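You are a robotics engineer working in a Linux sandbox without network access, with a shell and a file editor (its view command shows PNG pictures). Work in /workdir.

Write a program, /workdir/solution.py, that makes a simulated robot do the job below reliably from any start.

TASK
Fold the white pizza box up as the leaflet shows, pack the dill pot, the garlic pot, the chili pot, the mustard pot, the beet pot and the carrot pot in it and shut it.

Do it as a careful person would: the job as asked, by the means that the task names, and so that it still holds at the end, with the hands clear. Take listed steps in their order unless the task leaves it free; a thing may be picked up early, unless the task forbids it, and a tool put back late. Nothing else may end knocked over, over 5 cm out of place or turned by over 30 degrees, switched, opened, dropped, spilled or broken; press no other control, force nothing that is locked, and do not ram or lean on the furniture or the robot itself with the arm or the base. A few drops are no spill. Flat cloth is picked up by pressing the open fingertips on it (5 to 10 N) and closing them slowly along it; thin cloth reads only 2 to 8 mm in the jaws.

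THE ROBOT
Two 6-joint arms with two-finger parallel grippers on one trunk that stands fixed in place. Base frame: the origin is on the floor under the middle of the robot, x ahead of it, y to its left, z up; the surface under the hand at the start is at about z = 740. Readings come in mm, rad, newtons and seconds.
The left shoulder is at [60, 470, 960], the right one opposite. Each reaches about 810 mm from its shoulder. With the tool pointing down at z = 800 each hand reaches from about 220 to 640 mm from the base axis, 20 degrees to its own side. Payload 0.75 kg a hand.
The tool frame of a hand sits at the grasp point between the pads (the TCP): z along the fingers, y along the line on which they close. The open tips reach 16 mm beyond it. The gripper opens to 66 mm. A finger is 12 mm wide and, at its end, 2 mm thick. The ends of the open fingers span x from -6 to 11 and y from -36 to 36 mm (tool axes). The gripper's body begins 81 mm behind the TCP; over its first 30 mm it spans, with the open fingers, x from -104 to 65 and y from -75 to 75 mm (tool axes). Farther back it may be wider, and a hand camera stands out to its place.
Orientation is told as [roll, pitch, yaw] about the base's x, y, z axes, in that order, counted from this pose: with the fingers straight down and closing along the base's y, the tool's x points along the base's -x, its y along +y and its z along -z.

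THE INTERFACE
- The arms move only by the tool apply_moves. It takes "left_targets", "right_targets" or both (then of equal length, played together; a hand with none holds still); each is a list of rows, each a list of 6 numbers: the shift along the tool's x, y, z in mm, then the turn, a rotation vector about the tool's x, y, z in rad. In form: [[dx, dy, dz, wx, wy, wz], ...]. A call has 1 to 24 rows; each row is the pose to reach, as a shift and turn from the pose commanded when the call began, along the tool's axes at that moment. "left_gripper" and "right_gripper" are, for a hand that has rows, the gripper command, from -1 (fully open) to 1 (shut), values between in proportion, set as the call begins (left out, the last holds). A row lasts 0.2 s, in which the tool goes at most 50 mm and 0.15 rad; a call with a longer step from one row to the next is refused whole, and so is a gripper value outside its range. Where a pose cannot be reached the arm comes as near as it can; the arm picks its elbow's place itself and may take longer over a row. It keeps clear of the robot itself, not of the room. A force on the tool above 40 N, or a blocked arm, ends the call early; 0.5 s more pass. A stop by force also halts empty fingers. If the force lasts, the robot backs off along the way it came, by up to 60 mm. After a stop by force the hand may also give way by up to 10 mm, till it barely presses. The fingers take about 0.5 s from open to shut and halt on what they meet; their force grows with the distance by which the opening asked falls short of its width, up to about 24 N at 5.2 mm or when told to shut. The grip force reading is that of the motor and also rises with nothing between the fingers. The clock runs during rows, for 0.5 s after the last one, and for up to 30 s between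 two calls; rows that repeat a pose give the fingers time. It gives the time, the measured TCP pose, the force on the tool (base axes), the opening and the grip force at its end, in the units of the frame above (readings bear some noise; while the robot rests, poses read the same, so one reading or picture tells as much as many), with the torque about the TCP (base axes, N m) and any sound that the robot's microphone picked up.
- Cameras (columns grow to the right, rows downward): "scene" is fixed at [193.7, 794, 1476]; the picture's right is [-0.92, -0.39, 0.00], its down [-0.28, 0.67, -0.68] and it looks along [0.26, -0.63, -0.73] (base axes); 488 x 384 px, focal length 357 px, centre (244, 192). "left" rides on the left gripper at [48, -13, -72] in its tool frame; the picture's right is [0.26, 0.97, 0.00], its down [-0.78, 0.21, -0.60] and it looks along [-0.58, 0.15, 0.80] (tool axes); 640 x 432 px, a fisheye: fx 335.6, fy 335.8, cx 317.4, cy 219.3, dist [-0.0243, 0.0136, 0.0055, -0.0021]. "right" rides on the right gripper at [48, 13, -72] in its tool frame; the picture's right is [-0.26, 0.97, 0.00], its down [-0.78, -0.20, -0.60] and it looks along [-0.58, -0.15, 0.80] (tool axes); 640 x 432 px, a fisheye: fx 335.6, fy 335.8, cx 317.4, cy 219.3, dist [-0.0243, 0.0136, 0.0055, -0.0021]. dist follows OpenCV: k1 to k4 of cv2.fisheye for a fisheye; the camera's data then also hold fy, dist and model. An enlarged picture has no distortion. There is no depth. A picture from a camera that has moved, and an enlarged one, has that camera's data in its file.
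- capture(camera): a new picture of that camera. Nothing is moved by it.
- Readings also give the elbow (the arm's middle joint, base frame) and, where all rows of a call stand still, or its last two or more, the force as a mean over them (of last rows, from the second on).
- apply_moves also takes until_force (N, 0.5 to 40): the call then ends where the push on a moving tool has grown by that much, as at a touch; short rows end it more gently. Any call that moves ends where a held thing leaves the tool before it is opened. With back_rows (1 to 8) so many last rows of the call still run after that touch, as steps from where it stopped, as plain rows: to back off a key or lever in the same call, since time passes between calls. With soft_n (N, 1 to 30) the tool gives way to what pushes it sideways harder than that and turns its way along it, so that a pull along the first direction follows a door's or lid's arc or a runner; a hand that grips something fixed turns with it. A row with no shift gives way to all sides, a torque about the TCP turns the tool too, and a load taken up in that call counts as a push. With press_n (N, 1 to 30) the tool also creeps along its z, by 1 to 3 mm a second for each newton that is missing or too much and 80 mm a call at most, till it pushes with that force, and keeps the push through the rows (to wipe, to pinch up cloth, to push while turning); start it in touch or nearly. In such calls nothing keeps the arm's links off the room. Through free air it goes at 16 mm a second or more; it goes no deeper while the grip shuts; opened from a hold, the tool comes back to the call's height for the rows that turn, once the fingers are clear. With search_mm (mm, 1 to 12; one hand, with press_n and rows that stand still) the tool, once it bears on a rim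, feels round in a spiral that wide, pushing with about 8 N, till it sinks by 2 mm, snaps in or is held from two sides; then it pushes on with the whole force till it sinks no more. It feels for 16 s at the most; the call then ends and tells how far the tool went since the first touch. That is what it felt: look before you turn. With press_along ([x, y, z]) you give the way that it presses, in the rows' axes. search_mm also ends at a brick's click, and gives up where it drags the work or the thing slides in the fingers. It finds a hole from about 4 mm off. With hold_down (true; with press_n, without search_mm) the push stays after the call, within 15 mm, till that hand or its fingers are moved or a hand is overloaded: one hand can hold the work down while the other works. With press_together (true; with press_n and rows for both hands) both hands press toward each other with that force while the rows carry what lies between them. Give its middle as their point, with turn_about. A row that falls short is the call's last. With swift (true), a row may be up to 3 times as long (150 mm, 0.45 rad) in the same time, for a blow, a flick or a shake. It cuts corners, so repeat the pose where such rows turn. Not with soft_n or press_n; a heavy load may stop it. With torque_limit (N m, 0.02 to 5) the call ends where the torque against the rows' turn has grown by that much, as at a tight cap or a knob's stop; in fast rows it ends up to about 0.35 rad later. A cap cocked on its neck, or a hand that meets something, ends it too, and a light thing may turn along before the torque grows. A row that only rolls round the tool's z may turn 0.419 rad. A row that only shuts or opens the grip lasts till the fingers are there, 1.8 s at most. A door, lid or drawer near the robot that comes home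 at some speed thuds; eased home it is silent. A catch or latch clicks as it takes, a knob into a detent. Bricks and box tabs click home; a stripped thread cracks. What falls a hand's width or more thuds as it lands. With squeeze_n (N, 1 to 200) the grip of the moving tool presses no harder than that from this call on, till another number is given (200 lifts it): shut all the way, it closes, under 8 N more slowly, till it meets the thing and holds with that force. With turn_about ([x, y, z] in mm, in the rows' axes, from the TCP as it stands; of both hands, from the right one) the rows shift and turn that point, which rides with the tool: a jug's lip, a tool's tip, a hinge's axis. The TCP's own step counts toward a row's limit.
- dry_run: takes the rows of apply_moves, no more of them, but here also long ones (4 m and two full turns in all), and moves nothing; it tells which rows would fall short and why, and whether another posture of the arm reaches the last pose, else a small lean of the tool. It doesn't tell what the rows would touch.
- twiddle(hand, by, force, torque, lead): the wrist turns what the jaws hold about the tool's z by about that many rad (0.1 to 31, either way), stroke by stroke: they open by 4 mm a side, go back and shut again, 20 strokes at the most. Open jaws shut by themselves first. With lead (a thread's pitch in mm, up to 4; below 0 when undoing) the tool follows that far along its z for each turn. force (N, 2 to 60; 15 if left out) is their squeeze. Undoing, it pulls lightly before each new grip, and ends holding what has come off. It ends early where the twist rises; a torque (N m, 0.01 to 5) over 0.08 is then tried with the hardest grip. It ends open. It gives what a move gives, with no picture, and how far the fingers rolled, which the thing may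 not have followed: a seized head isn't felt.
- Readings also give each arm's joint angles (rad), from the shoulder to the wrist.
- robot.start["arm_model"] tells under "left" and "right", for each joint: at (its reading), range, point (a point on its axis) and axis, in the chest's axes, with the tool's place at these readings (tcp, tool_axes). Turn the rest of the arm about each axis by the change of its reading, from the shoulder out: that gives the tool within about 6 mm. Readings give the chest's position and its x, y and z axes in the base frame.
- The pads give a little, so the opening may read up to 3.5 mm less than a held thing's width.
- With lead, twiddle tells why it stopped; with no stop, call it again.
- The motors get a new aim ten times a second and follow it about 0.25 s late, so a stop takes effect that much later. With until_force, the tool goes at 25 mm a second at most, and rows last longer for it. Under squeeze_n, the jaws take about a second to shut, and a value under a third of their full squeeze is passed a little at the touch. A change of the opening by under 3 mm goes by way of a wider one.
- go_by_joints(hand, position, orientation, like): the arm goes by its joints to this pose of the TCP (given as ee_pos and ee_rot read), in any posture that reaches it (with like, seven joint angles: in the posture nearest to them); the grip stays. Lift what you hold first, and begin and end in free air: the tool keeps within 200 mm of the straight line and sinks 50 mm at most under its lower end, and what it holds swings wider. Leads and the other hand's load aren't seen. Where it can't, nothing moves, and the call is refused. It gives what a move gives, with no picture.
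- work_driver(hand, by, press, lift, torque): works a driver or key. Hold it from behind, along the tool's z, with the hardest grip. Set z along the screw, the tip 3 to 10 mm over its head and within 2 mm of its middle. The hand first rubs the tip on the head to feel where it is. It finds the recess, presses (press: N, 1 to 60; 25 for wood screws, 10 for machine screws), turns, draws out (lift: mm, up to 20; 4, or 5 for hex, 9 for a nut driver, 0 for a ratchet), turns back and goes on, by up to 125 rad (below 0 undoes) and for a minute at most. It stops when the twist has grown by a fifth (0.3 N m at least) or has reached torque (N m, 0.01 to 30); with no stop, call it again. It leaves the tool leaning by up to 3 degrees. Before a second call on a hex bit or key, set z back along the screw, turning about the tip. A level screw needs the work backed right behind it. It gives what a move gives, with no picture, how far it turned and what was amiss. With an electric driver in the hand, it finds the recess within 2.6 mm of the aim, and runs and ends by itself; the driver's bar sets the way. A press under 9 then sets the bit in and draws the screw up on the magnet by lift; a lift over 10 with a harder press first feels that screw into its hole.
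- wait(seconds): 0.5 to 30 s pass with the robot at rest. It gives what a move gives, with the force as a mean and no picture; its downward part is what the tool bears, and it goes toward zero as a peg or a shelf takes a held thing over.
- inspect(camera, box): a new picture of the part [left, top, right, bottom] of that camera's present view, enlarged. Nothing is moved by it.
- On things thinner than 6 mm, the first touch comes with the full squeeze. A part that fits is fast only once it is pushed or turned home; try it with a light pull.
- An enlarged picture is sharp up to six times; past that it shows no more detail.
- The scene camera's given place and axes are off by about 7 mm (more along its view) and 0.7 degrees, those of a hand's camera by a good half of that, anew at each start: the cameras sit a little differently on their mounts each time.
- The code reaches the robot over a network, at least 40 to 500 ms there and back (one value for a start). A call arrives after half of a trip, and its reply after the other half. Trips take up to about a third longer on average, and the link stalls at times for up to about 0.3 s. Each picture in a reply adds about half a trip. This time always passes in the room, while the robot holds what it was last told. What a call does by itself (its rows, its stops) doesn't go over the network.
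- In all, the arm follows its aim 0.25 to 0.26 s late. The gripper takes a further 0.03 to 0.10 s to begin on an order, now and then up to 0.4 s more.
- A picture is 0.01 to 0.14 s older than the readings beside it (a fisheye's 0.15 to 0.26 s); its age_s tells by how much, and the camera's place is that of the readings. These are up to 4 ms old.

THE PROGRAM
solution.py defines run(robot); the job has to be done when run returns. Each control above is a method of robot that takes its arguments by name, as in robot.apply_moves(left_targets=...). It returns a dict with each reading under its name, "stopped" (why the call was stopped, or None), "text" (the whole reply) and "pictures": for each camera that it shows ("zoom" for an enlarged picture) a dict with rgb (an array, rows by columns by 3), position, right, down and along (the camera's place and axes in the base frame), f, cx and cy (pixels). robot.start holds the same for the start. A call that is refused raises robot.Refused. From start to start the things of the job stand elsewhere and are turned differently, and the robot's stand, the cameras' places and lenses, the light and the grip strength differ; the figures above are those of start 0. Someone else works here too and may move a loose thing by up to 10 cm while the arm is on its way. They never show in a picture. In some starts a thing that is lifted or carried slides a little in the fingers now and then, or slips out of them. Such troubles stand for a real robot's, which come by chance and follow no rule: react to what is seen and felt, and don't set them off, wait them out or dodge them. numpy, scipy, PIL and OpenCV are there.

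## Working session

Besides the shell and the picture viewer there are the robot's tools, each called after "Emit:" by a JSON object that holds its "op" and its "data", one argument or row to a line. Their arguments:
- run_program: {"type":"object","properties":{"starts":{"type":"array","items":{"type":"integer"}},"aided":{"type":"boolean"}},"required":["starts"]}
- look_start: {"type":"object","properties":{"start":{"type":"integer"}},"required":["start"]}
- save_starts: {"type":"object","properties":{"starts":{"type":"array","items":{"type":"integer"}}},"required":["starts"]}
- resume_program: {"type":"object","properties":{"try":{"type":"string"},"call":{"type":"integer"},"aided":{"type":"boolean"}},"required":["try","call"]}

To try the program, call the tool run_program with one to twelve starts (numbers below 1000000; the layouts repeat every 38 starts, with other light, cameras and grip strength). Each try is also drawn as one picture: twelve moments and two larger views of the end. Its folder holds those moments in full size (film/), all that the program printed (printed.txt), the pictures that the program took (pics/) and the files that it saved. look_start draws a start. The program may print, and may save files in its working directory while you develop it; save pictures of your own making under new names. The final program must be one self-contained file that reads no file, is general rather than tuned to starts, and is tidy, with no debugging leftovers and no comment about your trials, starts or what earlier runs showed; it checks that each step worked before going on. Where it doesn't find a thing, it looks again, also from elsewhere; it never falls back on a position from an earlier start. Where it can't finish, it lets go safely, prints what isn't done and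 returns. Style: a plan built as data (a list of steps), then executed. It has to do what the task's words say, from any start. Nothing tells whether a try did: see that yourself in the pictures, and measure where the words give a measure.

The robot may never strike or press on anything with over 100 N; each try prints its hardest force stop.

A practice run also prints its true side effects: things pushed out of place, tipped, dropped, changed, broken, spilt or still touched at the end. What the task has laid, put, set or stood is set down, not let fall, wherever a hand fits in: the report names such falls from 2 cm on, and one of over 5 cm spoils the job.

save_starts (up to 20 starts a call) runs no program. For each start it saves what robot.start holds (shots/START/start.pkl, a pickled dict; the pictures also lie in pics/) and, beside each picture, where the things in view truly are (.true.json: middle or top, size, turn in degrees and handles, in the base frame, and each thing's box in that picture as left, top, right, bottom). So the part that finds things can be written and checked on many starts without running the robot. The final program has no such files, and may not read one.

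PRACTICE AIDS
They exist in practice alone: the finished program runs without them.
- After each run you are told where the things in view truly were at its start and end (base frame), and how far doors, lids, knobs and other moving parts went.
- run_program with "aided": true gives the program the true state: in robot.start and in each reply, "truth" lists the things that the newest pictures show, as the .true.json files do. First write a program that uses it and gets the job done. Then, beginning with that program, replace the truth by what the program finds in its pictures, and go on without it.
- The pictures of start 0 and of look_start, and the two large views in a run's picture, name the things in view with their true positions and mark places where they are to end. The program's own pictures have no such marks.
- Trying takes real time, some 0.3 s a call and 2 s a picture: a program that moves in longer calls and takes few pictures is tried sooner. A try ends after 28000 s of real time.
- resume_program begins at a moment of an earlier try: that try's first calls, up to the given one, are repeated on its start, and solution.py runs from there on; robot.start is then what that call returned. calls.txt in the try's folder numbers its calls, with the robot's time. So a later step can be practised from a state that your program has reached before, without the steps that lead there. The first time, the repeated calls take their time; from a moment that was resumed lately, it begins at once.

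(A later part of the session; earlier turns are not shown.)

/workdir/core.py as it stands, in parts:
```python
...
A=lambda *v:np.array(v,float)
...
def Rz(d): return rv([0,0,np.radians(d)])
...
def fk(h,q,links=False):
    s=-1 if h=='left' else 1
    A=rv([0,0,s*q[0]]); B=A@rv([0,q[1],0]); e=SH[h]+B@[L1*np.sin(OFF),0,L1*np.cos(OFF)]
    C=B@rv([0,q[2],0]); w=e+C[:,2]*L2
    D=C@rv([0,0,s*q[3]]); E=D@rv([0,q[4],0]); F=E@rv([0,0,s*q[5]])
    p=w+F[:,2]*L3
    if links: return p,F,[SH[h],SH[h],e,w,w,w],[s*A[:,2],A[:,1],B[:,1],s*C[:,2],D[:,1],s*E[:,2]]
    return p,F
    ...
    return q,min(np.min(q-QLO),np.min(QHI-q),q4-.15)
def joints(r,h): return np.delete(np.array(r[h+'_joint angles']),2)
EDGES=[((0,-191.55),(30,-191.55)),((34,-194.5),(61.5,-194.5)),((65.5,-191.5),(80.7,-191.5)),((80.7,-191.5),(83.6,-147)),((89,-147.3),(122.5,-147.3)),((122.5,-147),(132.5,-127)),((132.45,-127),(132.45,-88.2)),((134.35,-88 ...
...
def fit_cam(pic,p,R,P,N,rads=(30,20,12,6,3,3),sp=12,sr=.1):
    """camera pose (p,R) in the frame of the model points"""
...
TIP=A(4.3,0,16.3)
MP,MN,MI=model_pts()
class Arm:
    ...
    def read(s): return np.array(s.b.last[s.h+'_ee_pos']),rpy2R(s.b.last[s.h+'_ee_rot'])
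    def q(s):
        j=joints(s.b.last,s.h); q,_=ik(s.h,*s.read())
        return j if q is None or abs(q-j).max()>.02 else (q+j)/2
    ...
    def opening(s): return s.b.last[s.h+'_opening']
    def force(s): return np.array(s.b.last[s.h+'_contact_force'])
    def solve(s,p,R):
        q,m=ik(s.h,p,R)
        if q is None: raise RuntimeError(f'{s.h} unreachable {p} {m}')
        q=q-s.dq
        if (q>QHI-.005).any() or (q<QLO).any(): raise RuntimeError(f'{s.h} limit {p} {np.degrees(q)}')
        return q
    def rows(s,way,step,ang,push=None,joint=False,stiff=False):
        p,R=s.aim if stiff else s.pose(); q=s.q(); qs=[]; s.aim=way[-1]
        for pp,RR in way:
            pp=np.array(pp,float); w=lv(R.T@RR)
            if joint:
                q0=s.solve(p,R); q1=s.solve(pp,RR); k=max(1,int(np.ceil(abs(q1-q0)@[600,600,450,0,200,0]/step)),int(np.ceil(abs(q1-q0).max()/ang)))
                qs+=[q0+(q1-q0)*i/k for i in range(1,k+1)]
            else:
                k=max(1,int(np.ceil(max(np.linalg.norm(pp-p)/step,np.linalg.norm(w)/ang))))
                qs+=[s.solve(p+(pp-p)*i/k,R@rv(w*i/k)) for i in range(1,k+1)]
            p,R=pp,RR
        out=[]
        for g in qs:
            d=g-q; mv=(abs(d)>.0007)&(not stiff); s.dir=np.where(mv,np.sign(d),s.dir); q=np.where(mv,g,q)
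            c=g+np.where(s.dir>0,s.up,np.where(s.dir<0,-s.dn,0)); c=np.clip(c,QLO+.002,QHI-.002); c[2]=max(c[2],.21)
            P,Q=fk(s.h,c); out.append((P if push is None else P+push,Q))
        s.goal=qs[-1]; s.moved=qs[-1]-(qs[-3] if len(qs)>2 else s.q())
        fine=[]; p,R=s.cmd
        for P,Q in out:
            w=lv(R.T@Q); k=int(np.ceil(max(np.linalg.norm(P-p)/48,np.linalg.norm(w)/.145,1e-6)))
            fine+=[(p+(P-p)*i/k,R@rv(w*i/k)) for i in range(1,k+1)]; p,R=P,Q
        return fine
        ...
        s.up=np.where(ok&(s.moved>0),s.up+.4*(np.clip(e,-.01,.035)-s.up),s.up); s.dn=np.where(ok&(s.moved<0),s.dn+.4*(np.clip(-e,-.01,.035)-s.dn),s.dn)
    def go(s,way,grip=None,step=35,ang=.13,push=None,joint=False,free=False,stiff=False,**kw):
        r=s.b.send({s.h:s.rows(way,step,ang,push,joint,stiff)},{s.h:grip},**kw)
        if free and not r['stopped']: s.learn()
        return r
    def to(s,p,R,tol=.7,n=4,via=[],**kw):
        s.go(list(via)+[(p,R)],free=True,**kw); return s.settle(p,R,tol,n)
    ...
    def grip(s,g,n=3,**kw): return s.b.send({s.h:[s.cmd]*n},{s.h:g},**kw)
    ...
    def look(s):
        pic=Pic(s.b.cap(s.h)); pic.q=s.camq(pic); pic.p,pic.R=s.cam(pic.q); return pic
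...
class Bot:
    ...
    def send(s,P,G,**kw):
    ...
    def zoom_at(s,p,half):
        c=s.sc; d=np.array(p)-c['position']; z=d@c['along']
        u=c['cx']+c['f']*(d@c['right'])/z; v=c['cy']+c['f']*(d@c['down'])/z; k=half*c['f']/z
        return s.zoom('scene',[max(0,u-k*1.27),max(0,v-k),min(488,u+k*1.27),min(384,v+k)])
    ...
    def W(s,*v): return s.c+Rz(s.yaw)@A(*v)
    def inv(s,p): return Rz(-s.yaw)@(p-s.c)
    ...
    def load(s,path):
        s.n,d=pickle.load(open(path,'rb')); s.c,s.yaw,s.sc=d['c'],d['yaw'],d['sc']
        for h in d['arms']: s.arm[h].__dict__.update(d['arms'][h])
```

```bash
cd /workdir; python - <<'EOF'
s=open('core.py').read()
s=s.replace("p,R=s.aim if stiff else s.pose(); q=s.q(); qs=[]; s.aim=way[-1]","p,R=s.aim if stiff else s.pose(); q=s.solve(p,R) if stiff else s.q(); qs=[]; s.aim=way[-1]")
s=s.replace("mv=(abs(d)>.0007)&(not stiff)","mv=(abs(d)>(.002 if stiff else .0007))&(stiff is not True)")
open('core.py','w').write(s)
EOF
cat > fold.py <<'EOF'
from core import *
Z=A(0,0,1)
def upd(B,edges=None):
    a=B.L; pic=a.look(); Q=Rz(B.yaw); P,N=(MP,MN) if edges is None else (MP[np.isin(MI,edges)],MN[np.isin(MI,edges)])
    p,R,i=fit_cam(pic,Q.T@(pic.p-B.c),Q.T@pic.R,P,N,rads=(40,25,12,6,3,3))
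    M=pic.R@R.T; B.yaw=np.degrees(np.arctan2(M[1,0],M[0,0])); c=pic.p-Rz(B.yaw)@p; B.c[:2]=c[:2]
def G(w): return float(np.clip(1-2*w/66,-1,1))
class Fold:
    def __init__(s,B,h,az,L,name,sg=1):
        s.B=B; s.a=B.L; s.h=h; s.az=az; s.L=L; s.name=name; s.sg=sg; s.d=0; s.lat=0; s.sync()
    def sync(s): s.H=s.B.W(*s.h,0); s.u=Rz(s.B.yaw+s.az)@A(1,0,0)
    def pose(s,pa,za,phi,w):
        f=np.radians(phi); e=s.u*np.cos(f)+Z*np.sin(f); z=s.u*np.sin(f)-Z*np.cos(f); R=np.c_[np.cross(s.sg*e,z),s.sg*e,z]
        return s.H+s.u*pa+Z*(za+2*max(0,np.sin(f)))+e*w/2-R@TIP,R
    def tip(s,k):
        t=s.a.tip(k*s.sg)-s.H; return A(t@s.u,t[2])
    def phi(s): return np.degrees(np.arcsin(s.a.pose()[1][:,2]@s.u))
    def say(s,t):
        a=s.a; b=s.B.T['box']
        print(t,'A',s.tip(-1),'B',s.tip(1),'phi %.1f w'%s.phi(),a.opening(),s.B.last['left_gripper_force'],'F',A(a.force()@s.u,a.force()[2]),'d %.0f'%s.d,[s.B.T[n]['now'] for n in s.name],'%.0f'%((A(*b['centre'])-s.B.c)@s.u),b['tilt'] or '')
    def press(s,way,mode=True,**kw): return s.a.go(way,push=-s.d*Z-s.lat*s.u,stiff=mode,**kw)
    def hook(s,sq=14,F=26,lat=6,phis=(5,12,20,28,36,45)):
        a=s.a; L=s.L; w=L+11; s.d=0; s.lat=0
        a.to(*s.pose(-7,8,-3,w),step=10,grip=G(w),squeeze_n=200)
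        a.go([s.pose(-7,3,-3,w)],step=2)
        s.d=3; s.press([s.pose(-7,3,-3,w)]); s.say('down')
        s.press([s.pose(-6,3,-3,L+3)]*4,grip=G(L-5),squeeze_n=7); s.say('close')
        w=a.opening(); pa=s.tip(-1)[0]
        s.d+=(F-4-a.force()[2]); s.press([s.pose(pa,3,-2,w)]); s.say('press')
        s.lat=lat; s.press([s.pose(pa,3,-2,w)]*3,grip=G(L-8),squeeze_n=sq); s.say('squeeze')
        for phi in phis:
            w=a.opening(); s.d+=.6*(F-a.force()[2])
            s.press([s.pose(pa,3,phi,w)],'track',ang=.05); s.say(phi)
            if a.opening()<L-5: return False
        return True
EOF
cat > solution.py <<'EOF'
import sys; sys.path.insert(0,'/workdir')
from fold import *
def run(robot):
    B=Bot(robot); B.load('/workdir/runs/014_start15/cal.pkl'); a=B.L
    for h,az,n,sg in (((86.5,0),0,'right side',1),((-86.5,0),180,'left side',-1)):
        f=Fold(B,h,az,47.9,[n],sg)
        a.to(*f.pose(-7,70,-3,66),grip=-1,joint=True); upd(B,[0,1,2,3,11,12,13,14]if az else None); f.sync()
        f.hook()
        a.grip(-1,3); p,R=a.pose(); a.go([(p-R[:,2]*70,R)]); f.say('end')
        b=B.T['box']; B.c[:2]=A(*b['centre'][:2])+[-1,3]; B.yaw=b['yaw']+1.2
EOF
```

```text
(no output)
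```

Emit:
{"op": "resume_program", "data": {
  "try": "014_start15",
  "call": 24,
  "aided": true
}}

```text
start 15: the program ran to its end; ended at 105 s after 44 calls; force stops 0; side effects: none; picture: runs/020_start15/film.png
truly, at the start (base frame, mm): white pizza box middle [395.0, 236.0, 741.0], turned -11.0 degrees; dill pot middle [514.0, -20.0, 752.0], turned -24.0 degrees; white pizza box inside top [396.0, 237.0, 743.0], turned -11.0 degrees; garlic pot middle [583.0, -192.0, 752.0], turned -119.0 degrees; chili pot middle [393.0, -92.0, 752.0], turned 168.0 degrees; mustard pot middle [468.0, -202.0, 752.0], turned -83.0 degrees; beet pot middle [368.0, -21.0, 752.0], turned 66.0 degrees; carrot pot middle [496.0, -120.0, 752.0], turned 120.0 degrees; white pizza box front wall middle [374.0, 122.0, 741.0], turned to -0.0 degrees (shut 90.0, open 0.0); white pizza box wall top middle [369.0, 95.0, 741.0], turned to -0.0 degrees (shut 90.0, open 0.0); white pizza box left side middle [286.0, 256.0, 741.0], turned to 0.0 degrees (shut 90.0, open 0.0); white pizza box left front ear middle [265.0, 140.0, 741.0], turned to -0.0 degrees (shut 90.0, open 0.0); white pizza box inner wall middle [364.0, 68.0, 741.0], turned to 0.0 degrees (shut 90.0, open 0.0); white pizza box right side middle [504.0, 215.0, 741.0], turned to 0.0 degrees (shut 90.0, open 0.0); white pizza box right front ear middle [482.0, 100.0, 741.0], turned to -0.0 degrees (shut 90.0, open 0.0); white pizza box back wall middle [416.0, 349.0, 741.0], turned to -0.0 degrees (shut 90.0, open 0.0)
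truly, at the end (base frame, mm): white pizza box middle [402.0, 233.0, 741.0], turned -11.0 degrees; dill pot middle [514.0, -20.0, 752.0], turned -24.0 degrees; white pizza box inside top [402.0, 235.0, 743.0], turned -11.0 degrees; garlic pot middle [583.0, -192.0, 752.0], turned -119.0 degrees; chili pot middle [393.0, -92.0, 752.0], turned 168.0 degrees; mustard pot middle [468.0, -202.0, 752.0], turned -83.0 degrees; beet pot middle [368.0, -21.0, 752.0], turned 66.0 degrees; carrot pot middle [496.0, -120.0, 752.0], turned 120.0 degrees; white pizza box left side middle [294.0, 255.0, 749.0], turned to 19.2 degrees (shut 90.0, open 0.0); white pizza box front wall middle [379.0, 119.0, 742.0], turned to 0.2 degrees (shut 90.0, open 0.0); white pizza box left front ear middle [271.0, 139.0, 750.0], turned to 0.3 degrees (shut 90.0, open 0.0); white pizza box back wall middle [425.0, 346.0, 741.0], turned to 0.0 degrees (shut 90.0, open 0.0); white pizza box left back ear middle [317.0, 367.0, 749.0], turned to 0.0 degrees (shut 90.0, open 0.0); white pizza box wall top middle [373.0, 93.0, 742.0], turned to -0.0 degrees (shut 90.0, open 0.0); white pizza box right side middle [510.0, 211.0, 742.0], turned to 2.3 degrees (shut 90.0, open 0.0); white pizza box inner wall middle [368.0, 66.0, 742.0], turned to -0.0 degrees (shut 90.0, open 0.0)
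truly, parts that move: white pizza box front wall turns from 90 (shut) to 0 (open) degrees: -0 at the start, -0 to 0.3 on the way, 0.2 at the end; white pizza box wall top turns from 90 (shut) to 0 (open) degrees: -0 at the start, -0 to -0 on the way, -0 at the end; white pizza box left side turns from 90 (shut) to 0 (open) degrees: 0 at the start, 0 to 48.4 on the way, 19.2 at the end; white pizza box left front ear turns from 90 (shut) to 0 (open) degrees: -0 at the start, -0 to 0.3 on the way, 0.3 at the end; white pizza box inner wall turns from 90 (shut) to 0 (open) degrees: 0 at the start, 0 to 0 on the way, -0 at the end; white pizza box right side turns from 90 (shut) to 0 (open) degrees: 0 at the start, 0 to 15.1 on the way, 2.3 at the end; white pizza box right front ear turns from 90 (shut) to 0 (open) degrees: -0 at the start, -0 to 0.1 on the way, 0.1 at the end; white pizza box back wall turns from 90 (shut) to 0 (open) degrees: -0 at the start, -0 to 0.2 on the way, 0 at the end
down A [-5.6  2.5] B [53.6 -0.3] phi -2.7 w 59.3 0.8 F [-4.2  4.3] d 3 [0.0] 1 
close A [-1.1  2.6] B [49.9  0.3] phi -2.6 w 51.1 6.5 F [0.8 5.8] d 3 [0.1] 4 
press A [3.7 2.1] B [54.8  0.9] phi -1.4 w 51.1 5.5 F [-12.8  28.5] d 19 [0.6] 7 
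squeeze A [4.7 2. ] B [55.1  1.6] phi -0.4 w 50.4 14.7 F [-5.7 26.5] d 19 [0.6] 9 
5 A [4.9 2.6] B [53.9  9. ] phi 7.4 w 49.4 11.6 F [ 3.8 12.9] d 19 [8.2] 9 
12 A [9.6 3. ] B [52.5 14.6] phi 15.0 w 44.5 14.0 F [-2.  20.1] d 27 [15.1] 9 
20 A [11.2  2.5] B [47.1 17.7] phi 23.0 w 39.0 0.1 F [-4.4 23.4] d 30 [0.2] 10 
end A [-22.7  64.5] B [37.3 91.7] phi 24.4 w 65.9 0.1 F [ 3.  -2.1] d 30 [2.1] -6 
down A [-9.8  4.7] B [49.5  1.1] phi -3.5 w 59.4 1.1 F [ 2.6 20.2] d 3 [-0.0] -3 
close A [-3.6  3.5] B [49.   0.9] phi -2.9 w 52.6 6.2 F [ 9.7 23.5] d 3 [0.0] -2 
press A [-3.2  3.6] B [47.3  1.2] phi -2.6 w 50.5 8.5 F [ 3.6 14. ] d 2 [0.3] -2 
squeeze A [-4.3  3.7] B [44.4  1.7] phi -2.4 w 48.7 14.5 F [ 7.2 15.2] d 2 [0.8] -5 
5 A [-8.7  3.4] B [37.  7.] phi 4.6 w 45.8 12.1 F [10.7 24.7] d 8 [7.4] -12 
12 A [-9.7  3.3] B [35.2 12.7] phi 11.8 w 45.9 11.4 F [11.4 24.9] d 9 [14.4] -12 
20 A [-10.    3.4] B [33.  18.9] phi 19.9 w 45.7 14.6 F [ 9.  25.2] d 9 [22.7] -12 
28 A [-9.9  3.8] B [30.2 24.9] phi 27.8 w 45.3 13.7 F [ 8.1 23.8] d 10 [30.6] -12 
36 A [-10.2   3.8] B [26.4 30.4] phi 36.0 w 45.3 13.3 F [ 7.7 24.5] d 11 [38.8] -13 
45 A [-10.2   4.2] B [21.1 36.1] phi 45.5 w 44.7 12.9 F [ 7.  23.5] d 12 [48.4] -13 
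end A [-68.7  51.2] B [-22.6  98.1] phi 45.4 w 65.8 0.0 F [4. 1.] d 12 [19.2] -16
```

```bash
cd /workdir; cat > t.py <<'EOF'
from core import *
np.set_printoptions(precision=2)
log=pickle.load(open('runs/019_start15/log.pkl','rb'))
E=[];T=[];W=[];Q=[]
for qc,q,F,M in log:
    p,R,P,Ax=fk('left',q,True)
    tau=np.array([ax@(np.cross((p-pp)/1000,F)+M) for pp,ax in zip(P,Ax)])
    E.append(qc-q);T.append(tau);W.append(np.r_[F,M]);Q.append(q)
E=np.array(E);T=np.array(T);W=np.array(W);Q=np.array(Q)
for i in list(range(0,12))+list(range(18,40))+list(range(55,66)): print(i,np.degrees(E[i])[[0,1,2,4]],T[i][[0,1,2,4]],W[i,:3],np.sign(np.round(np.degrees(Q[i]-Q[i-1])[[0,1,2,4]],1)))
EOF
python t.py
```

```text
0 [ 0.16  0.64  0.57 -0.71] [ 0.03 -0.42 -0.43 -0.1 ] [ 0.6 -0.5  0.8] [ 1.  1.  1. -1.]
1 [ 0.18  0.57  0.37 -0.19] [-0.36 -0.16 -0.07  0.08] [0.7 0.7 0.6] [ 0.  1.  1. -1.]
2 [ 0.17 -0.96 -0.18 -0.08] [-0.01  0.67  0.06 -0.19] [ 0.6 -0.5 -2.1] [ 0.  0. -1.  1.]
3 [ 0.12  0.62  0.48 -0.5 ] [-0.04 -1.97 -1.01  0.12] [ 0.5 -0.1  5.1] [ 0.  1.  1. -1.]
4 [ 0.11  1.05  0.43 -0.77] [ 0.1  -4.21 -0.61  1.24] [-3.1  1.9 13.3] [ 0.  0.  0. -1.]
5 [ 0.05  1.05  0.42 -0.79] [-0.32 -5.94 -1.19  1.34] [-3.3  3.3 17.8] [1. 0. 0. 0.]
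6 [-0.   -0.04  0.09 -0.07] [-0.11  0.03 -0.26 -0.17] [ 0.9 -0.2 -0.5] [ 1. -1.  0.  1.]
7 [-0.   -0.04  0.09 -0.07] [-0.   -0.39 -0.08  0.06] [-0.3  0.2  1.1] [0. 0. 0. 0.]
8 [-0.   -0.04  0.09 -0.07] [-0.08 -0.24 -0.    0.05] [-0.2  0.4  0.7] [0. 0. 0. 0.]
9 [-0.   -0.05  0.11 -0.08] [-0.16  0.13  0.04  0.  ] [ 0.3  0.2 -0.3] [0. 0. 0. 0.]
10 [-0.   -0.11  0.11 -0.08] [-0.01 -0.05 -0.01 -0.01] [-0.1  0.   0.1] [0. 1. 0. 0.]
11 [-0.17  1.16 -0.12 -1.05] [ 0.21 -5.34  0.19  2.2 ] [-6.2  4.2 18.4] [ 0.  0.  0. -1.]
18 [ 0.2   1.83  0.47 -0.7 ] [-0.55 -7.91 -1.85  1.77] [-3.2  4.2 23.5] [ 0.  0.  0. -1.]
19 [ 0.1   1.82  0.37 -0.92] [  0.29 -10.21  -1.89   2.52] [-6.9  4.4 30.9] [1. 0. 1. 1.]
20 [ 0.   -0.01  0.08 -0.07] [-0.19 -1.56 -0.5   0.29] [-0.1  0.8  4.5] [ 1. -1.  1.  1.]
21 [ 0.01 -0.01  0.09  0.06] [-0.08  0.24  0.23  0.07] [-0.2  0.3 -0.4] [ 0.  0.  0. -1.]
22 [ 0.01 -0.01  0.11  0.03] [0.03 0.04 0.38 0.24] [-0.9  0.6  0.5] [0. 0. 0. 0.]
23 [0.01 0.01 0.1  0.09] [ 0.34 -0.18  0.04  0.11] [-0.8 -0.5  0.7] [ 0.  0.  0. -1.]
24 [ 0.09 -0.    0.13  0.06] [-0.3  -0.17  0.01  0.07] [0.2 0.7 0.6] [-1.  0.  0.  0.]
25 [ 0.21  1.25  0.14 -0.2 ] [ 0.14 -5.1  -1.63  0.84] [-1.7  1.  14.4] [ 1.  1.  0. -1.]
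26 [0.49 1.34 0.08 0.81] [-0.44 -4.43 -2.9  -0.43] [ 2.3 -0.8  9.6] [ 1.  1. -1.  1.]
27 [ 0.22  1.41  0.79 -1.05] [-0.53 -8.41 -2.33  1.58] [-2.7  3.8 24.7] [-1. -1.  1. -1.]
28 [ 0.1   1.5  -0.46  0.46] [ 0.47 -5.53 -0.35  1.22] [-7.2  3.5 16.1] [ 1.  1. -1.  1.]
29 [ 0.46  0.84  1.13 -0.39] [-0.54 -6.66 -3.83  0.  ] [ 2.7 -0.7 16. ] [ 1. -1.  1. -1.]
30 [-0.27  1.09  0.68 -0.45] [ 0.04 -6.8  -2.35  1.  ] [-1.7  1.3 19. ] [-1. -1.  1. -1.]
31 [ 0.15  1.1  -0.46  0.34] [-0.18 -2.8   0.    0.98] [-2.9  2.7  9.2] [ 1.  1. -1.  1.]
32 [0.03 0.67 0.01 0.66] [ 0.29 -1.47 -0.61 -0.05] [-0.9 -0.2  3.4] [ 1.  1. -1.  1.]
33 [ 0.67  1.32 -0.15  0.43] [-0.34 -5.16 -1.1   0.62] [-3.7  3.5 13.8] [ 1.  1. -1.  1.]
34 [ 0.48  1.45  0.53 -1.42] [-0.88 -9.08 -1.09  2.78] [-5.8  7.  28.7] [-1. -1.  1. -1.]
35 [ 0.51  1.44  0.72 -0.53] [-0.43 -7.44 -2.6   1.05] [-1.1  2.4 21. ] [ 1. -1.  1. -1.]
36 [0.72 1.22 0.02 1.07] [-0.32 -3.63 -2.31 -0.56] [ 1.3 -0.1  7.4] [ 1.  1. -1.  1.]
37 [ 0.8   0.83  0.62 -0.8 ] [-0.18 -6.04 -2.24  0.86] [-0.5  1.4 16.8] [ 1. -1.  1. -1.]
38 [ 0.38  2.08 -0.29 -0.02] [-0.66 -7.98 -0.22  1.92] [-9.2  8.2 23.8] [-1.  1. -1.  1.]
39 [ 0.03  0.43  0.69 -0.8 ] [-0.09 -5.34 -1.72  0.38] [-2.5  1.9 13.8] [-1. -1.  1. -1.]
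55 [ 0.01  1.08  0.81 -0.56] [-0.17 -7.03 -2.6   0.95] [-0.8  1.7 19.3] [-1. -1.  1. -1.]
56 [-0.36  1.06  0.98 -0.26] [ 0.21 -6.97 -3.72  0.17] [ 1.3 -1.2 17.3] [-1. -1.  1. -1.]
57 [-0.73  0.98  1.23 -0.04] [ 0.4  -6.75 -4.62 -0.5 ] [ 3.4 -3.4 15.2] [-1. -1.  1. -1.]
58 [-1.14  0.92  1.42  0.13] [ 1.15 -7.11 -5.78 -1.15] [ 4.6 -6.7 14.5] [-1. -1.  1. -1.]
59 [-1.37  0.88  1.38  0.09] [ 1.31 -6.35 -5.16 -0.98] [ 3.7 -6.7 13.1] [-1. -1.  1. -1.]
60 [-1.73  0.99  1.23  0.11] [ 1.86 -6.43 -4.78 -0.72] [ 1.8 -7.2 14.1] [-1. -1.  1. -1.]
61 [-2.02  0.96  1.28  0.13] [ 2.38 -7.1  -5.03 -0.62] [ 1.  -8.2 16.1] [-1. -1.  1. -1.]
62 [-0.04  1.52 -0.07 -0.13] [ 0.44 -6.5  -1.09  1.66] [-5.1  2.2 20.3] [ 0.  1. -1.  1.]
63 [ 1.33  1.65 -0.43 -0.74] [-1.11 -6.61  1.01  3.14] [-8.   9.2 23.9] [ 1.  1. -1.  1.]
64 [ 2.02  1.52 -0.2  -0.57] [-2.21 -7.14 -0.21  2.55] [-4.  10.  23.2] [ 1.  1. -1.  1.]
65 [ 2.3   1.53 -0.21 -0.52] [-2.43 -6.84 -0.13  2.46] [-3.7 10.4 22. ] [ 1.  1. -1.  1.]
```

```bash
cd /workdir; cat > t.py <<'EOF'
from core import *
np.set_printoptions(precision=2)
log=pickle.load(open('runs/019_start15/log.pkl','rb'))
idx=[0,1,2,3,4,11,18]+list(range(25,len(log)))
def jac(q):
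    p,R,P,Ax=fk('left',q,True)
    return np.array([np.r_[np.cross(ax,(p-pp)/1000),ax] for pp,ax in zip(P,Ax)]).T
for mode in ('pos','full'):
  for lam in (0,.02,.05,.1,.2):
    X=[];Y=[];XM=[];YM=[]
    for i in idx:
        qc,q,F,M=log[i]; J=jac(q); J=J[:3] if mode=='pos' else J
        Pi=np.linalg.solve(J@J.T+lam**2*np.eye(len(J)),J)
        X.append(np.c_[-Pi[:3]*(qc-q),Pi[:3]]); Y.append(F)
    X=np.concatenate(X);Y=np.concatenate(Y); c=np.linalg.lstsq(X,Y,rcond=1e-4)[0]
    print(mode,lam,c,(Y-X@c).reshape(-1,3).std(0))
for sel in (idx[:45],idx[-25:]):
  E=np.array([np.r_[np.degrees(log[i][0]-log[i][1]),1] for i in sel]); W=np.array([np.r_[log[i][2],log[i][3]] for i in sel])
  c=np.linalg.lstsq(E,W,rcond=None)[0]; print(c.T, (W-E@c).std(0))
print(np.linalg.inv(jac(log[30][1]).T))
EOF
python t.py
```

```text
pos 0 [ 65.4  170.14 158.3  100.6  225.08   0.    -0.5   -1.68  -1.2    1.72   0.61   0.  ] [1.92 1.31 4.3 ]
pos 0.02 [ 65.54 171.11 159.34 100.87 226.45  -0.    -0.5   -1.69  -1.19   1.73   0.61   0.  ] [1.92 1.31 4.29]
pos 0.05 [ 66.29 176.15 164.78 102.32 233.67   0.    -0.51  -1.71  -1.12   1.77   0.59   0.  ] [1.9  1.3  4.28]
pos 0.1 [ 68.96 193.73 183.64 107.45 259.2   -0.    -0.55  -1.77  -0.89   1.89   0.52   0.  ] [1.84 1.28 4.22]
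pos 0.2 [ 79.6  257.53 250.61 127.72 357.77   0.    -0.7   -2.07  -0.08   2.33   0.38   0.  ] [1.79 1.3  4.05]
full 0 [ 55.39 151.77  34.09 -11.6   65.57   9.49  -0.15  -0.52   0.18   0.13   1.74   0.26] [3.65 2.9  4.56]
full 0.02 [ 55.71 153.11  34.54 -12.76  66.69   9.53  -0.16  -0.51   0.19   0.14   1.75   0.28] [3.65 2.9  4.54]
full 0.05 [ 57.39 160.    36.86 -18.61  72.47   9.7   -0.22  -0.47   0.22   0.2    1.81   0.34] [3.62 2.88 4.43]
full 0.1 [ 63.55 183.08  45.23 -30.8   92.1    9.91  -0.38  -0.4    0.3    0.42   1.97   0.54] [3.53 2.81 4.14]
full 0.2 [ 85.91 263.44  79.75  13.04 161.46  10.83  -0.82  -0.46   0.42   1.15   2.4    1.05] [3.28 2.59 3.69]
[[ 1.21 -2.23  5.87  0.51  3.49  0.49 -0.88]
 [ 2.11  1.88 -3.78  1.6  -2.75 -0.21  0.09]
 [-0.65 10.43  1.96  1.2  -5.4  -0.2   1.45]
 [-0.04  0.12  0.04  0.07 -0.2   0.02 -0.02]
 [-0.14  0.24  0.28 -0.07 -0.4   0.17 -0.15]
 [ 0.03 -0.03 -0.01 -0.12  0.02 -0.12  0.02]] [1.21 0.84 3.01 0.07 0.29 0.03]
[[ 0.02 -2.12  2.13 -0.06  1.27 -0.28 -0.26]
 [ 1.47  0.92 -1.33 -0.43 -0.27 -0.37 -0.13]
 [ 2.29  1.43 -0.69  0.89 -1.29 -0.15 -0.17]
 [-0.15  0.02  0.02  0.06 -0.03  0.1   0.01]
 [ 0.12  0.01  0.02  0.   -0.06 -0.05  0.  ]
 [-0.02  0.   -0.02 -0.02 -0.01 -0.03  0.01]] [0.74 0.58 0.48 0.03 0.03 0.01]
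[[-1.38  1.81 -3.7  -0.09  1.96 -1.2 ]
 [-2.02 -1.23  2.52  0.3  -1.17 -2.31]
 [ 0.   -2.44 -0.   -0.26  2.44  0.33]
 [ 0.4   0.21 -0.5  -1.43  0.78  1.52]
 [-0.27  0.35 -0.74  0.79  1.26 -0.79]
 [ 0.03 -0.02  0.05 -0.08 -0.08  1.08]]
```

```bash
cd /workdir; python - <<'EOF'
s=open('core.py').read()
s=s.replace("def rows(s,way,step,ang,push=None,joint=False,stiff=False):","def rows(s,way,step,ang,push=None,joint=False,stiff=False,load=None):")
s=s.replace("c=g+np.where(s.dir>0,s.up,np.where(s.dir<0,-s.dn,0)); c=np.clip","c=g+np.where(s.dir>0,s.up,np.where(s.dir<0,-s.dn,0))\n            if load is not None: c=c+give(s.h,g,*load)\n            c=np.clip")
s=s.replace("free=False,stiff=False,**kw):\n        r=s.b.send({s.h:s.rows(way,step,ang,push,joint,stiff)}","free=False,stiff=False,load=None,**kw):\n        r=s.b.send({s.h:s.rows(way,step,ang,push,joint,stiff,load)}")
s=s.replace("def joints(r,h)","""KQ=A(65,250,200,90,120,10)
def give(h,q,F,at):
    p,R,P,Ax=fk(h,q,True); p=p+R@at
    return np.array([ax@np.cross((p-pp)/1000,F) for pp,ax in zip(P,Ax)])/KQ
def joints(r,h)""")
open('core.py','w').write(s)
s=open('fold.py').read()
s=s[:s.index("    def press(")]+'''    def press(s,way,mode=True,**kw):
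        return s.a.go(way,load=(-s.d*Z-s.lat*s.u,TIP+[0,-s.sg*s.a.opening()/2,0]),stiff=mode,**kw)
    def fb(s,F,lat=None,k=.7):
        f=s.a.force(); s.d=np.clip(s.d+k*(F-f[2]),-5,40)
        if lat is not None: s.lat=np.clip(s.lat+.5*(lat-f@s.u),-6,14)
    def hook(s,sq=14,F=24,lat=6,phis=(1,5,10,16,23,30,38,46)):
        a=s.a; L=s.L; w=L+11; s.d=0; s.lat=0
        a.to(*s.pose(-7,8,-3,w),step=10,grip=G(w),squeeze_n=200)
        a.go([s.pose(-7,3,-3,w)],step=2)
        s.d=4; s.press([s.pose(-7,3,-3,w)]); s.say('down')
        s.fb(9); s.press([s.pose(-6,3,-3,L+3)]*4,grip=G(L-5),squeeze_n=7); s.say('close')
        w=a.opening(); pa=s.tip(-1)[0]; s.lat=3
        s.fb(F); s.press([s.pose(pa,3,-3.5,w),s.pose(pa,3,-1.5,w)],'track'); s.say('press')
        s.fb(F,lat); s.press([s.pose(pa,3,-1.5,w)]*3,grip=G(L-9),squeeze_n=sq); s.say('squeeze')
        s.pa=pa
        return s.lean(phis,F,lat,L-6)
    def lean(s,phis,F,lat,wmin=-1):
        a=s.a
        for phi in phis:
            w=a.opening(); s.fb(F,lat); s.pa=s.tip(-1)[0]
            s.press([s.pose(s.pa,3,phi,w)],'track',ang=.05); s.say(phi)
            if a.opening()<wmin: return False
        return True
'''
open('fold.py','w').write(s)
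EOF
cat > solution.py <<'EOF'
import sys; sys.path.insert(0,'/workdir')
from fold import *
def run(robot):
    B=Bot(robot); B.load('/workdir/runs/014_start15/cal.pkl'); a=B.L
    for h,az,n,sg in (((86.5,0),0,'right side',1),):
        f=Fold(B,h,az,47.9,[n],sg)
        a.to(*f.pose(-7,70,-3,66),grip=-1,joint=True); upd(B,[0,1,2,3,11,12,13,14]if az else None); f.sync()
        if not f.hook(): return
        for k in range(2):
            f.lat=0; f.d-=8; w=56
            f.press([f.pose(f.pa,3,46,w)]*2,grip=G(w)); f.say('open')
            f.press([f.pose(f.pa,3,-2,w)],'track'); f.say('back')
            f.fb(20); f.press([f.pose(f.pa,3,-2,45)]*4,grip=1,squeeze_n=14); f.say('sq')
            if a.opening()<20: break
            f.lean((5,15,30,46),22,4)
        f.pa=f.tip(-1)[0]; f.fb(15); f.press([f.pose(f.pa,3,0,a.opening())]*3,grip=1,squeeze_n=200); f.say('clamp')
        B.zoom_at(B.W(86,0,30),120)
        f.lean((10,20,30,40),15,0)
        B.zoom_at(B.W(86,0,30),120)
        f.lean((30,20,10,0),15,0)
        a.grip(-1,3); p,R=a.pose(); a.go([(p-R[:,2]*70,R)]); f.say('end'); a.grip(-1,20); f.say('later')
EOF
```

```text
(no output)
```

Emit:
{"op": "resume_program", "data": {
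  "try": "014_start15",
  "call": 24,
  "aided": true
}}

```text
start 15: the program ran to its end; ended at 72 s after 21 calls; force stops 0; side effects: tb box is still touched; tb box right side is still touched; picture: runs/021_start15/film.png
truly, at the start (base frame, mm): white pizza box middle [395.0, 236.0, 741.0], turned -11.0 degrees; dill pot middle [514.0, -20.0, 752.0], turned -24.0 degrees; white pizza box inside top [396.0, 237.0, 743.0], turned -11.0 degrees; garlic pot middle [583.0, -192.0, 752.0], turned -119.0 degrees; chili pot middle [393.0, -92.0, 752.0], turned 168.0 degrees; mustard pot middle [468.0, -202.0, 752.0], turned -83.0 degrees; beet pot middle [368.0, -21.0, 752.0], turned 66.0 degrees; carrot pot middle [496.0, -120.0, 752.0], turned 120.0 degrees; white pizza box front wall middle [374.0, 122.0, 741.0], turned to -0.0 degrees (shut 90.0, open 0.0); white pizza box wall top middle [369.0, 95.0, 741.0], turned to -0.0 degrees (shut 90.0, open 0.0); white pizza box left side middle [286.0, 256.0, 741.0], turned to 0.0 degrees (shut 90.0, open 0.0); white pizza box left front ear middle [265.0, 140.0, 741.0], turned to -0.0 degrees (shut 90.0, open 0.0); white pizza box inner wall middle [364.0, 68.0, 741.0], turned to 0.0 degrees (shut 90.0, open 0.0); white pizza box right side middle [504.0, 215.0, 741.0], turned to 0.0 degrees (shut 90.0, open 0.0); white pizza box right front ear middle [482.0, 100.0, 741.0], turned to -0.0 degrees (shut 90.0, open 0.0); white pizza box back wall middle [416.0, 349.0, 741.0], turned to -0.0 degrees (shut 90.0, open 0.0)
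truly, at the end (base frame, mm): white pizza box middle [390.0, 237.0, 742.0], turned -10.0 degrees; dill pot middle [514.0, -20.0, 752.0], turned -24.0 degrees; white pizza box inside top [391.0, 239.0, 743.0], turned -10.0 degrees; garlic pot middle [583.0, -192.0, 752.0], turned -119.0 degrees; chili pot middle [393.0, -92.0, 752.0], turned 168.0 degrees; mustard pot middle [468.0, -202.0, 752.0], turned -83.0 degrees; beet pot middle [368.0, -21.0, 752.0], turned 66.0 degrees; carrot pot middle [496.0, -120.0, 752.0], turned 120.0 degrees; white pizza box right side middle [499.0, 218.0, 744.0], turned to 6.6 degrees (shut 90.0, open 0.0); white pizza box right front ear middle [478.0, 102.0, 744.0], turned to -0.0 degrees (shut 90.0, open 0.0); white pizza box right back ear middle [519.0, 331.0, 744.0], turned to 0.0 degrees (shut 90.0, open 0.0); white pizza box front wall middle [370.0, 123.0, 742.0], turned to 0.2 degrees (shut 90.0, open 0.0); white pizza box back wall middle [411.0, 351.0, 742.0], turned to 0.1 degrees (shut 90.0, open 0.0); white pizza box wall top middle [365.0, 96.0, 742.0], turned to -0.0 degrees (shut 90.0, open 0.0); white pizza box inner wall middle [360.0, 70.0, 742.0], turned to -0.0 degrees (shut 90.0, open 0.0); white pizza box left side middle [281.0, 257.0, 742.0], turned to 0.1 degrees (shut 90.0, open 0.0)
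truly, parts that move: white pizza box front wall turns from 90 (shut) to 0 (open) degrees: -0 at the start, -0 to 0.2 on the way, 0.2 at the end; white pizza box wall top turns from 90 (shut) to 0 (open) degrees: -0 at the start, -0 to -0 on the way, -0 at the end; white pizza box left side turns from 90 (shut) to 0 (open) degrees: 0 at the start, 0 to 0.1 on the way, 0.1 at the end; white pizza box left front ear turns from 90 (shut) to 0 (open) degrees: -0 at the start, -0 to -0 on the way, -0 at the end; white pizza box inner wall turns from 90 (shut) to 0 (open) degrees: 0 at the start, 0 to 0 on the way, -0 at the end; white pizza box right side turns from 90 (shut) to 0 (open) degrees: 0 at the start, 0 to 20.7 on the way, 6.6 at the end; white pizza box right front ear turns from 90 (shut) to 0 (open) degrees: -0 at the start, -0 to -0 on the way, -0 at the end; white pizza box back wall turns from 90 (shut) to 0 (open) degrees: -0 at the start, -0 to 0.1 on the way, 0.1 at the end
down A [-6.6  2.5] B [51.7 -0.6] phi -3.1 w 58.4 0.1 F [-2.1 13.4] d 4 [0.0] 1 
close A [-4.5  2.6] B [47.9 -0.2] phi -3.0 w 52.5 4.9 F [3.4 9.3] d 1 [0.1] 2 
press A [-6.3  2.1] B [45.8  0.6] phi -1.6 w 52.1 8.6 F [7.2 9.1] d 11 [1.6] -0 
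squeeze A [-5.9  2. ] B [46.   0.6] phi -1.6 w 51.9 11.9 F [ 6.7 17.9] d 22 [1.6] -0 
1 A [-6.2  2.5] B [45.6  3.5] phi 1.1 w 51.8 14.7 F [10.9 19.7] d 26 [4.5] -0 
5 A [-6.   2.3] B [45.4  6.7] phi 4.8 w 51.6 14.2 F [ 8.7 24.6] d 29 [8.7] -0 
10 A [-6.1  2.6] B [44.5 11.3] phi 9.8 w 51.4 13.6 F [ 6.7 21.9] d 28 [14.0] -0 
16 A [-6.3  2.9] B [42.8 16.8] phi 15.8 w 51.1 12.2 F [ 7.6 22.6] d 30 [20.7] -0 
23 A [-3.6  3. ] B [30.4 17.1] phi 22.5 w 36.8 0.1 F [ 4.  23.3] d 31 [6.6] -5
```

```bash
cd /workdir; cat > solution.py <<'EOF'
import sys; sys.path.insert(0,'/workdir')
from fold import *
def run(robot):
    B=Bot(robot); B.load('/workdir/runs/014_start15/cal.pkl'); a=B.L
    for h,az,n,sg in (((86.5,0),0,'right side',1),):
        f=Fold(B,h,az,47.9,[n],sg)
        a.to(*f.pose(-7,70,-3,66),grip=-1,joint=True); upd(B,[0,1,2,3,11,12,13,14]if az else None); f.sync()
        f.hook(sq=17,lat=8,phis=(1,6,14,22,30,38,46))
        for k in range(4):
            f.lat=0; f.d-=12; w=56; f.pa=f.tip(-1)[0]; ph=f.phi()
            f.press([f.pose(f.pa,3,ph,w)]*2,grip=G(w)); f.say('open')
            f.press([f.pose(f.pa,3,-2,w)],'track'); f.say('back')
            f.fb(20); f.press([f.pose(f.pa,3,-2,45)]*4,grip=G(32),squeeze_n=16); f.say('sq')
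            if a.opening()<35: break
            f.lean((5,15,30,46),22,4,36)
        for w in (22,12,0): f.fb(15); f.press([f.pose(f.tip(-1)[0],3,0,w+3)]*2,grip=G(w),squeeze_n=200); f.say('clamp')
        B.zoom_at(B.W(86,0,30),120)
        f.lean((10,20,30,40),15,0)
        B.zoom_at(B.W(86,0,30),120)
        f.lean((30,20,10,0),15,0)
        a.grip(-1,3); p,R=a.pose(); a.go([(p-R[:,2]*70,R)]); f.say('end'); a.grip(-1,20); f.say('later')
EOF
```

```text
(no output)
```

Emit:
{"op": "resume_program", "data": {
  "try": "014_start15",
  "call": 24,
  "aided": true
}}

```text
start 15: the program ran to its end; ended at 123 s after 53 calls; force stops 1, the hardest at 42 N; side effects: none; picture: runs/022_start15/film.png
truly, at the start (base frame, mm): white pizza box middle [395.0, 236.0, 741.0], turned -11.0 degrees; dill pot middle [514.0, -20.0, 752.0], turned -24.0 degrees; white pizza box inside top [396.0, 237.0, 743.0], turned -11.0 degrees; garlic pot middle [583.0, -192.0, 752.0], turned -119.0 degrees; chili pot middle [393.0, -92.0, 752.0], turned 168.0 degrees; mustard pot middle [468.0, -202.0, 752.0], turned -83.0 degrees; beet pot middle [368.0, -21.0, 752.0], turned 66.0 degrees; carrot pot middle [496.0, -120.0, 752.0], turned 120.0 degrees; white pizza box front wall middle [374.0, 122.0, 741.0], turned to -0.0 degrees (shut 90.0, open 0.0); white pizza box wall top middle [369.0, 95.0, 741.0], turned to -0.0 degrees (shut 90.0, open 0.0); white pizza box left side middle [286.0, 256.0, 741.0], turned to 0.0 degrees (shut 90.0, open 0.0); white pizza box left front ear middle [265.0, 140.0, 741.0], turned to -0.0 degrees (shut 90.0, open 0.0); white pizza box inner wall middle [364.0, 68.0, 741.0], turned to 0.0 degrees (shut 90.0,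 open 0.0); white pizza box right side middle [504.0, 215.0, 741.0], turned to 0.0 degrees (shut 90.0, open 0.0); white pizza box right front ear middle [482.0, 100.0, 741.0], turned to -0.0 degrees (shut 90.0, open 0.0); white pizza box back wall middle [416.0, 349.0, 741.0], turned to -0.0 degrees (shut 90.0, open 0.0)
truly, at the end (base frame, mm): white pizza box middle [371.0, 250.0, 741.0], turned -11.0 degrees; dill pot middle [514.0, -20.0, 752.0], turned -24.0 degrees; white pizza box inside top [371.0, 252.0, 743.0], turned -11.0 degrees; garlic pot middle [583.0, -192.0, 752.0], turned -119.0 degrees; chili pot middle [393.0, -92.0, 752.0], turned 168.0 degrees; mustard pot middle [468.0, -202.0, 752.0], turned -83.0 degrees; beet pot middle [368.0, -21.0, 752.0], turned 66.0 degrees; carrot pot middle [496.0, -120.0, 752.0], turned 120.0 degrees; white pizza box right side middle [466.0, 232.0, 763.0], turned to 65.3 degrees (shut 90.0, open 0.0); white pizza box right front ear middle [444.0, 116.0, 763.0], turned to -0.0 degrees (shut 90.0, open 0.0); white pizza box right back ear middle [488.0, 345.0, 763.0], turned to 0.0 degrees (shut 90.0, open 0.0); white pizza box front wall middle [349.0, 136.0, 742.0], turned to 0.1 degrees (shut 90.0, open 0.0); white pizza box back wall middle [393.0, 364.0, 741.0], turned to 0.0 degrees (shut 90.0, open 0.0); white pizza box wall top middle [344.0, 109.0, 742.0], turned to -0.1 degrees (shut 90.0, open 0.0); white pizza box inner wall middle [339.0, 83.0, 742.0], turned to -0.0 degrees (shut 90.0, open 0.0); white pizza box left side middle [262.0, 271.0, 742.0], turned to 0.3 degrees (shut 90.0, open 0.0)
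truly, parts that move: white pizza box front wall turns from 90 (shut) to 0 (open) degrees: -0 at the start, -0 to 0.5 on the way, 0.1 at the end; white pizza box wall top turns from 90 (shut) to 0 (open) degrees: -0 at the start, -0.1 to -0 on the way, -0.1 at the end; white pizza box left side turns from 90 (shut) to 0 (open) degrees: 0 at the start, 0 to 0.3 on the way, 0.3 at the end; white pizza box left front ear turns from 90 (shut) to 0 (open) degrees: -0 at the start, -0 to -0 on the way, -0 at the end; white pizza box inner wall turns from 90 (shut) to 0 (open) degrees: 0 at the start, 0 to 0 on the way, -0 at the end; white pizza box right side turns from 90 (shut) to 0 (open) degrees: 0 at the start, 0 to 122.5 on the way, 65.3 at the end; white pizza box right front ear turns from 90 (shut) to 0 (open) degrees: -0 at the start, -0 to -0 on the way, -0 at the end; white pizza box back wall turns from 90 (shut) to 0 (open) degrees: -0 at the start, -0 to 0.2 on the way, 0 at the end
.6] phi 15.0 w 45.3 14.5 F [ 7.2 16.7] d 22 [24.0] -6 
30 A [-6.5  3.6] B [32.6 25.9] phi 29.6 w 45.0 14.0 F [ 8.6 17. ] d 26 [38.6] -6 
46 A [-8.4  3.4] B [22.8 34.9] phi 45.3 w 44.3 14.4 F [ 0.5 29.2] d 29 [54.5] -7 
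   TXT 52 stopped in row 2 (left hand): the force on the tool passed its limit at 42 N (the readings are from after the stop); the commanded pose is now the measured one
open A [-6.6  6.1] B [28.4 42.5] phi 46.2 w 50.5 0.0 F [-0.2  2.1] d 17 [23.9] -7 
back A [-7.8  2. ] B [42.7  0.3] phi -2.0 w 50.5 0.8 F [-2.3 24.3] d 17 [21.5] -7 
sq A [-7.3  2.2] B [34.5  0.5] phi -2.4 w 41.8 14.6 F [ 0.5 24.5] d 14 [21.1] -7 
5 A [-7.9  2.8] B [33.7  6.6] phi 5.2 w 41.8 14.3 F [ 8.  12.3] d 13 [29.0] -7 
15 A [-8.2  3.4] B [31.4 14.3] phi 15.4 w 41.1 13.9 F [ 6.2 15.9] d 19 [39.7] -7 
30 A [-10.    3.6] B [25.  23.9] phi 30.1 w 40.5 13.1 F [ 7.1 17.8] d 24 [54.9] -8 
46 A [-11.   4.] B [16.6 32.5] phi 46.0 w 39.7 14.9 F [ 8.2 23.9] d 27 [71.4] -8 
open A [-12.8   3.6] B [23.3 41.5] phi 46.4 w 52.4 0.1 F [ 5.5 19.5] d 15 [33.4] -9 
back A [-12.8   2.3] B [43.1  0.6] phi -1.7 w 55.9 0.2 F [-1.6 21.6] d 15 [33.4] -9 
sq A [-9.9  1.9] B [24.2 -0. ] phi -3.2 w 34.1 8.2 F [-5.7 25.6] d 13 [40.3] -7 
   TXT 62 stopped in row 2 (left hand): the held thing left the tool; the commanded pose is now the measured one
clamp A [-9.9  3.1] B [15.5  2.9] phi -0.6 w 25.4 1.6 F [-1.4  0.1] d 6 [54.5] -8 
   TXT 63 stopped in row 2 (left hand): the held thing left the tool; the commanded pose is now the measured one
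clamp A [-8.2  3. ] B [7.8 3. ] phi 0.1 w 16.0 1.9 F [-1.1  0.2] d 17 [68.2] -5 
clamp A [-1.8  2.6] B [1.3 2.7] phi 1.0 w 3.1 11.2 F [10.2 26.3] d 27 [84.8] 1 
10 A [-2.8  2.6] B [0.2 3.1] phi 10.1 w 3.0 11.4 F [ 1.2 12.6] d 19 [93.9] -0 
20 A [-3.4  2.9] B [-0.6  4. ] phi 20.3 w 2.9 10.1 F [ 2.5 12.1] d 21 [103.9] -0 
30 A [-3.5  3.3] B [-1.1  4.7] phi 30.0 w 2.8 9.7 F [ 4.2 11.8] d 23 [113.3] -0 
40 A [-4.7  2.9] B [-2.5  4.7] phi 39.9 w 2.9 10.7 F [ 2.9 22.1] d 25 [122.4] -1 
30 A [-5.1  3.6] B [-2.7  5. ] phi 30.4 w 2.8 10.3 F [2.  9.3] d 20 [114.2] -2 
20 A [-4.8  3. ] B [-2.5  3.8] phi 20.4 w 2.4 9.3 F [-3.6 20.7] d 24 [108.4] -2 
10 A [-4.7  2.6] B [-2.3  3. ] phi 10.3 w 2.5 9.7 F [-4.3 20.8] d 20 [99.6] -2 
0 A [-4.3  2.2] B [-1.8  2.2] phi 0.2 w 2.5 10.3 F [-1.6 18.1] d 16 [90.3] -2 
end A [-32.2  71.2] B [33.6 71.8] phi 0.5 w 65.8 0.1 F [ 0.7 -2.6] d 16 [65.3] -25 
later A [-31.4  73.2] B [34.4 74. ] phi 0.7 w 65.8 0.1 F [ 0.8 -2.3] d 16 [65.3] -25
```

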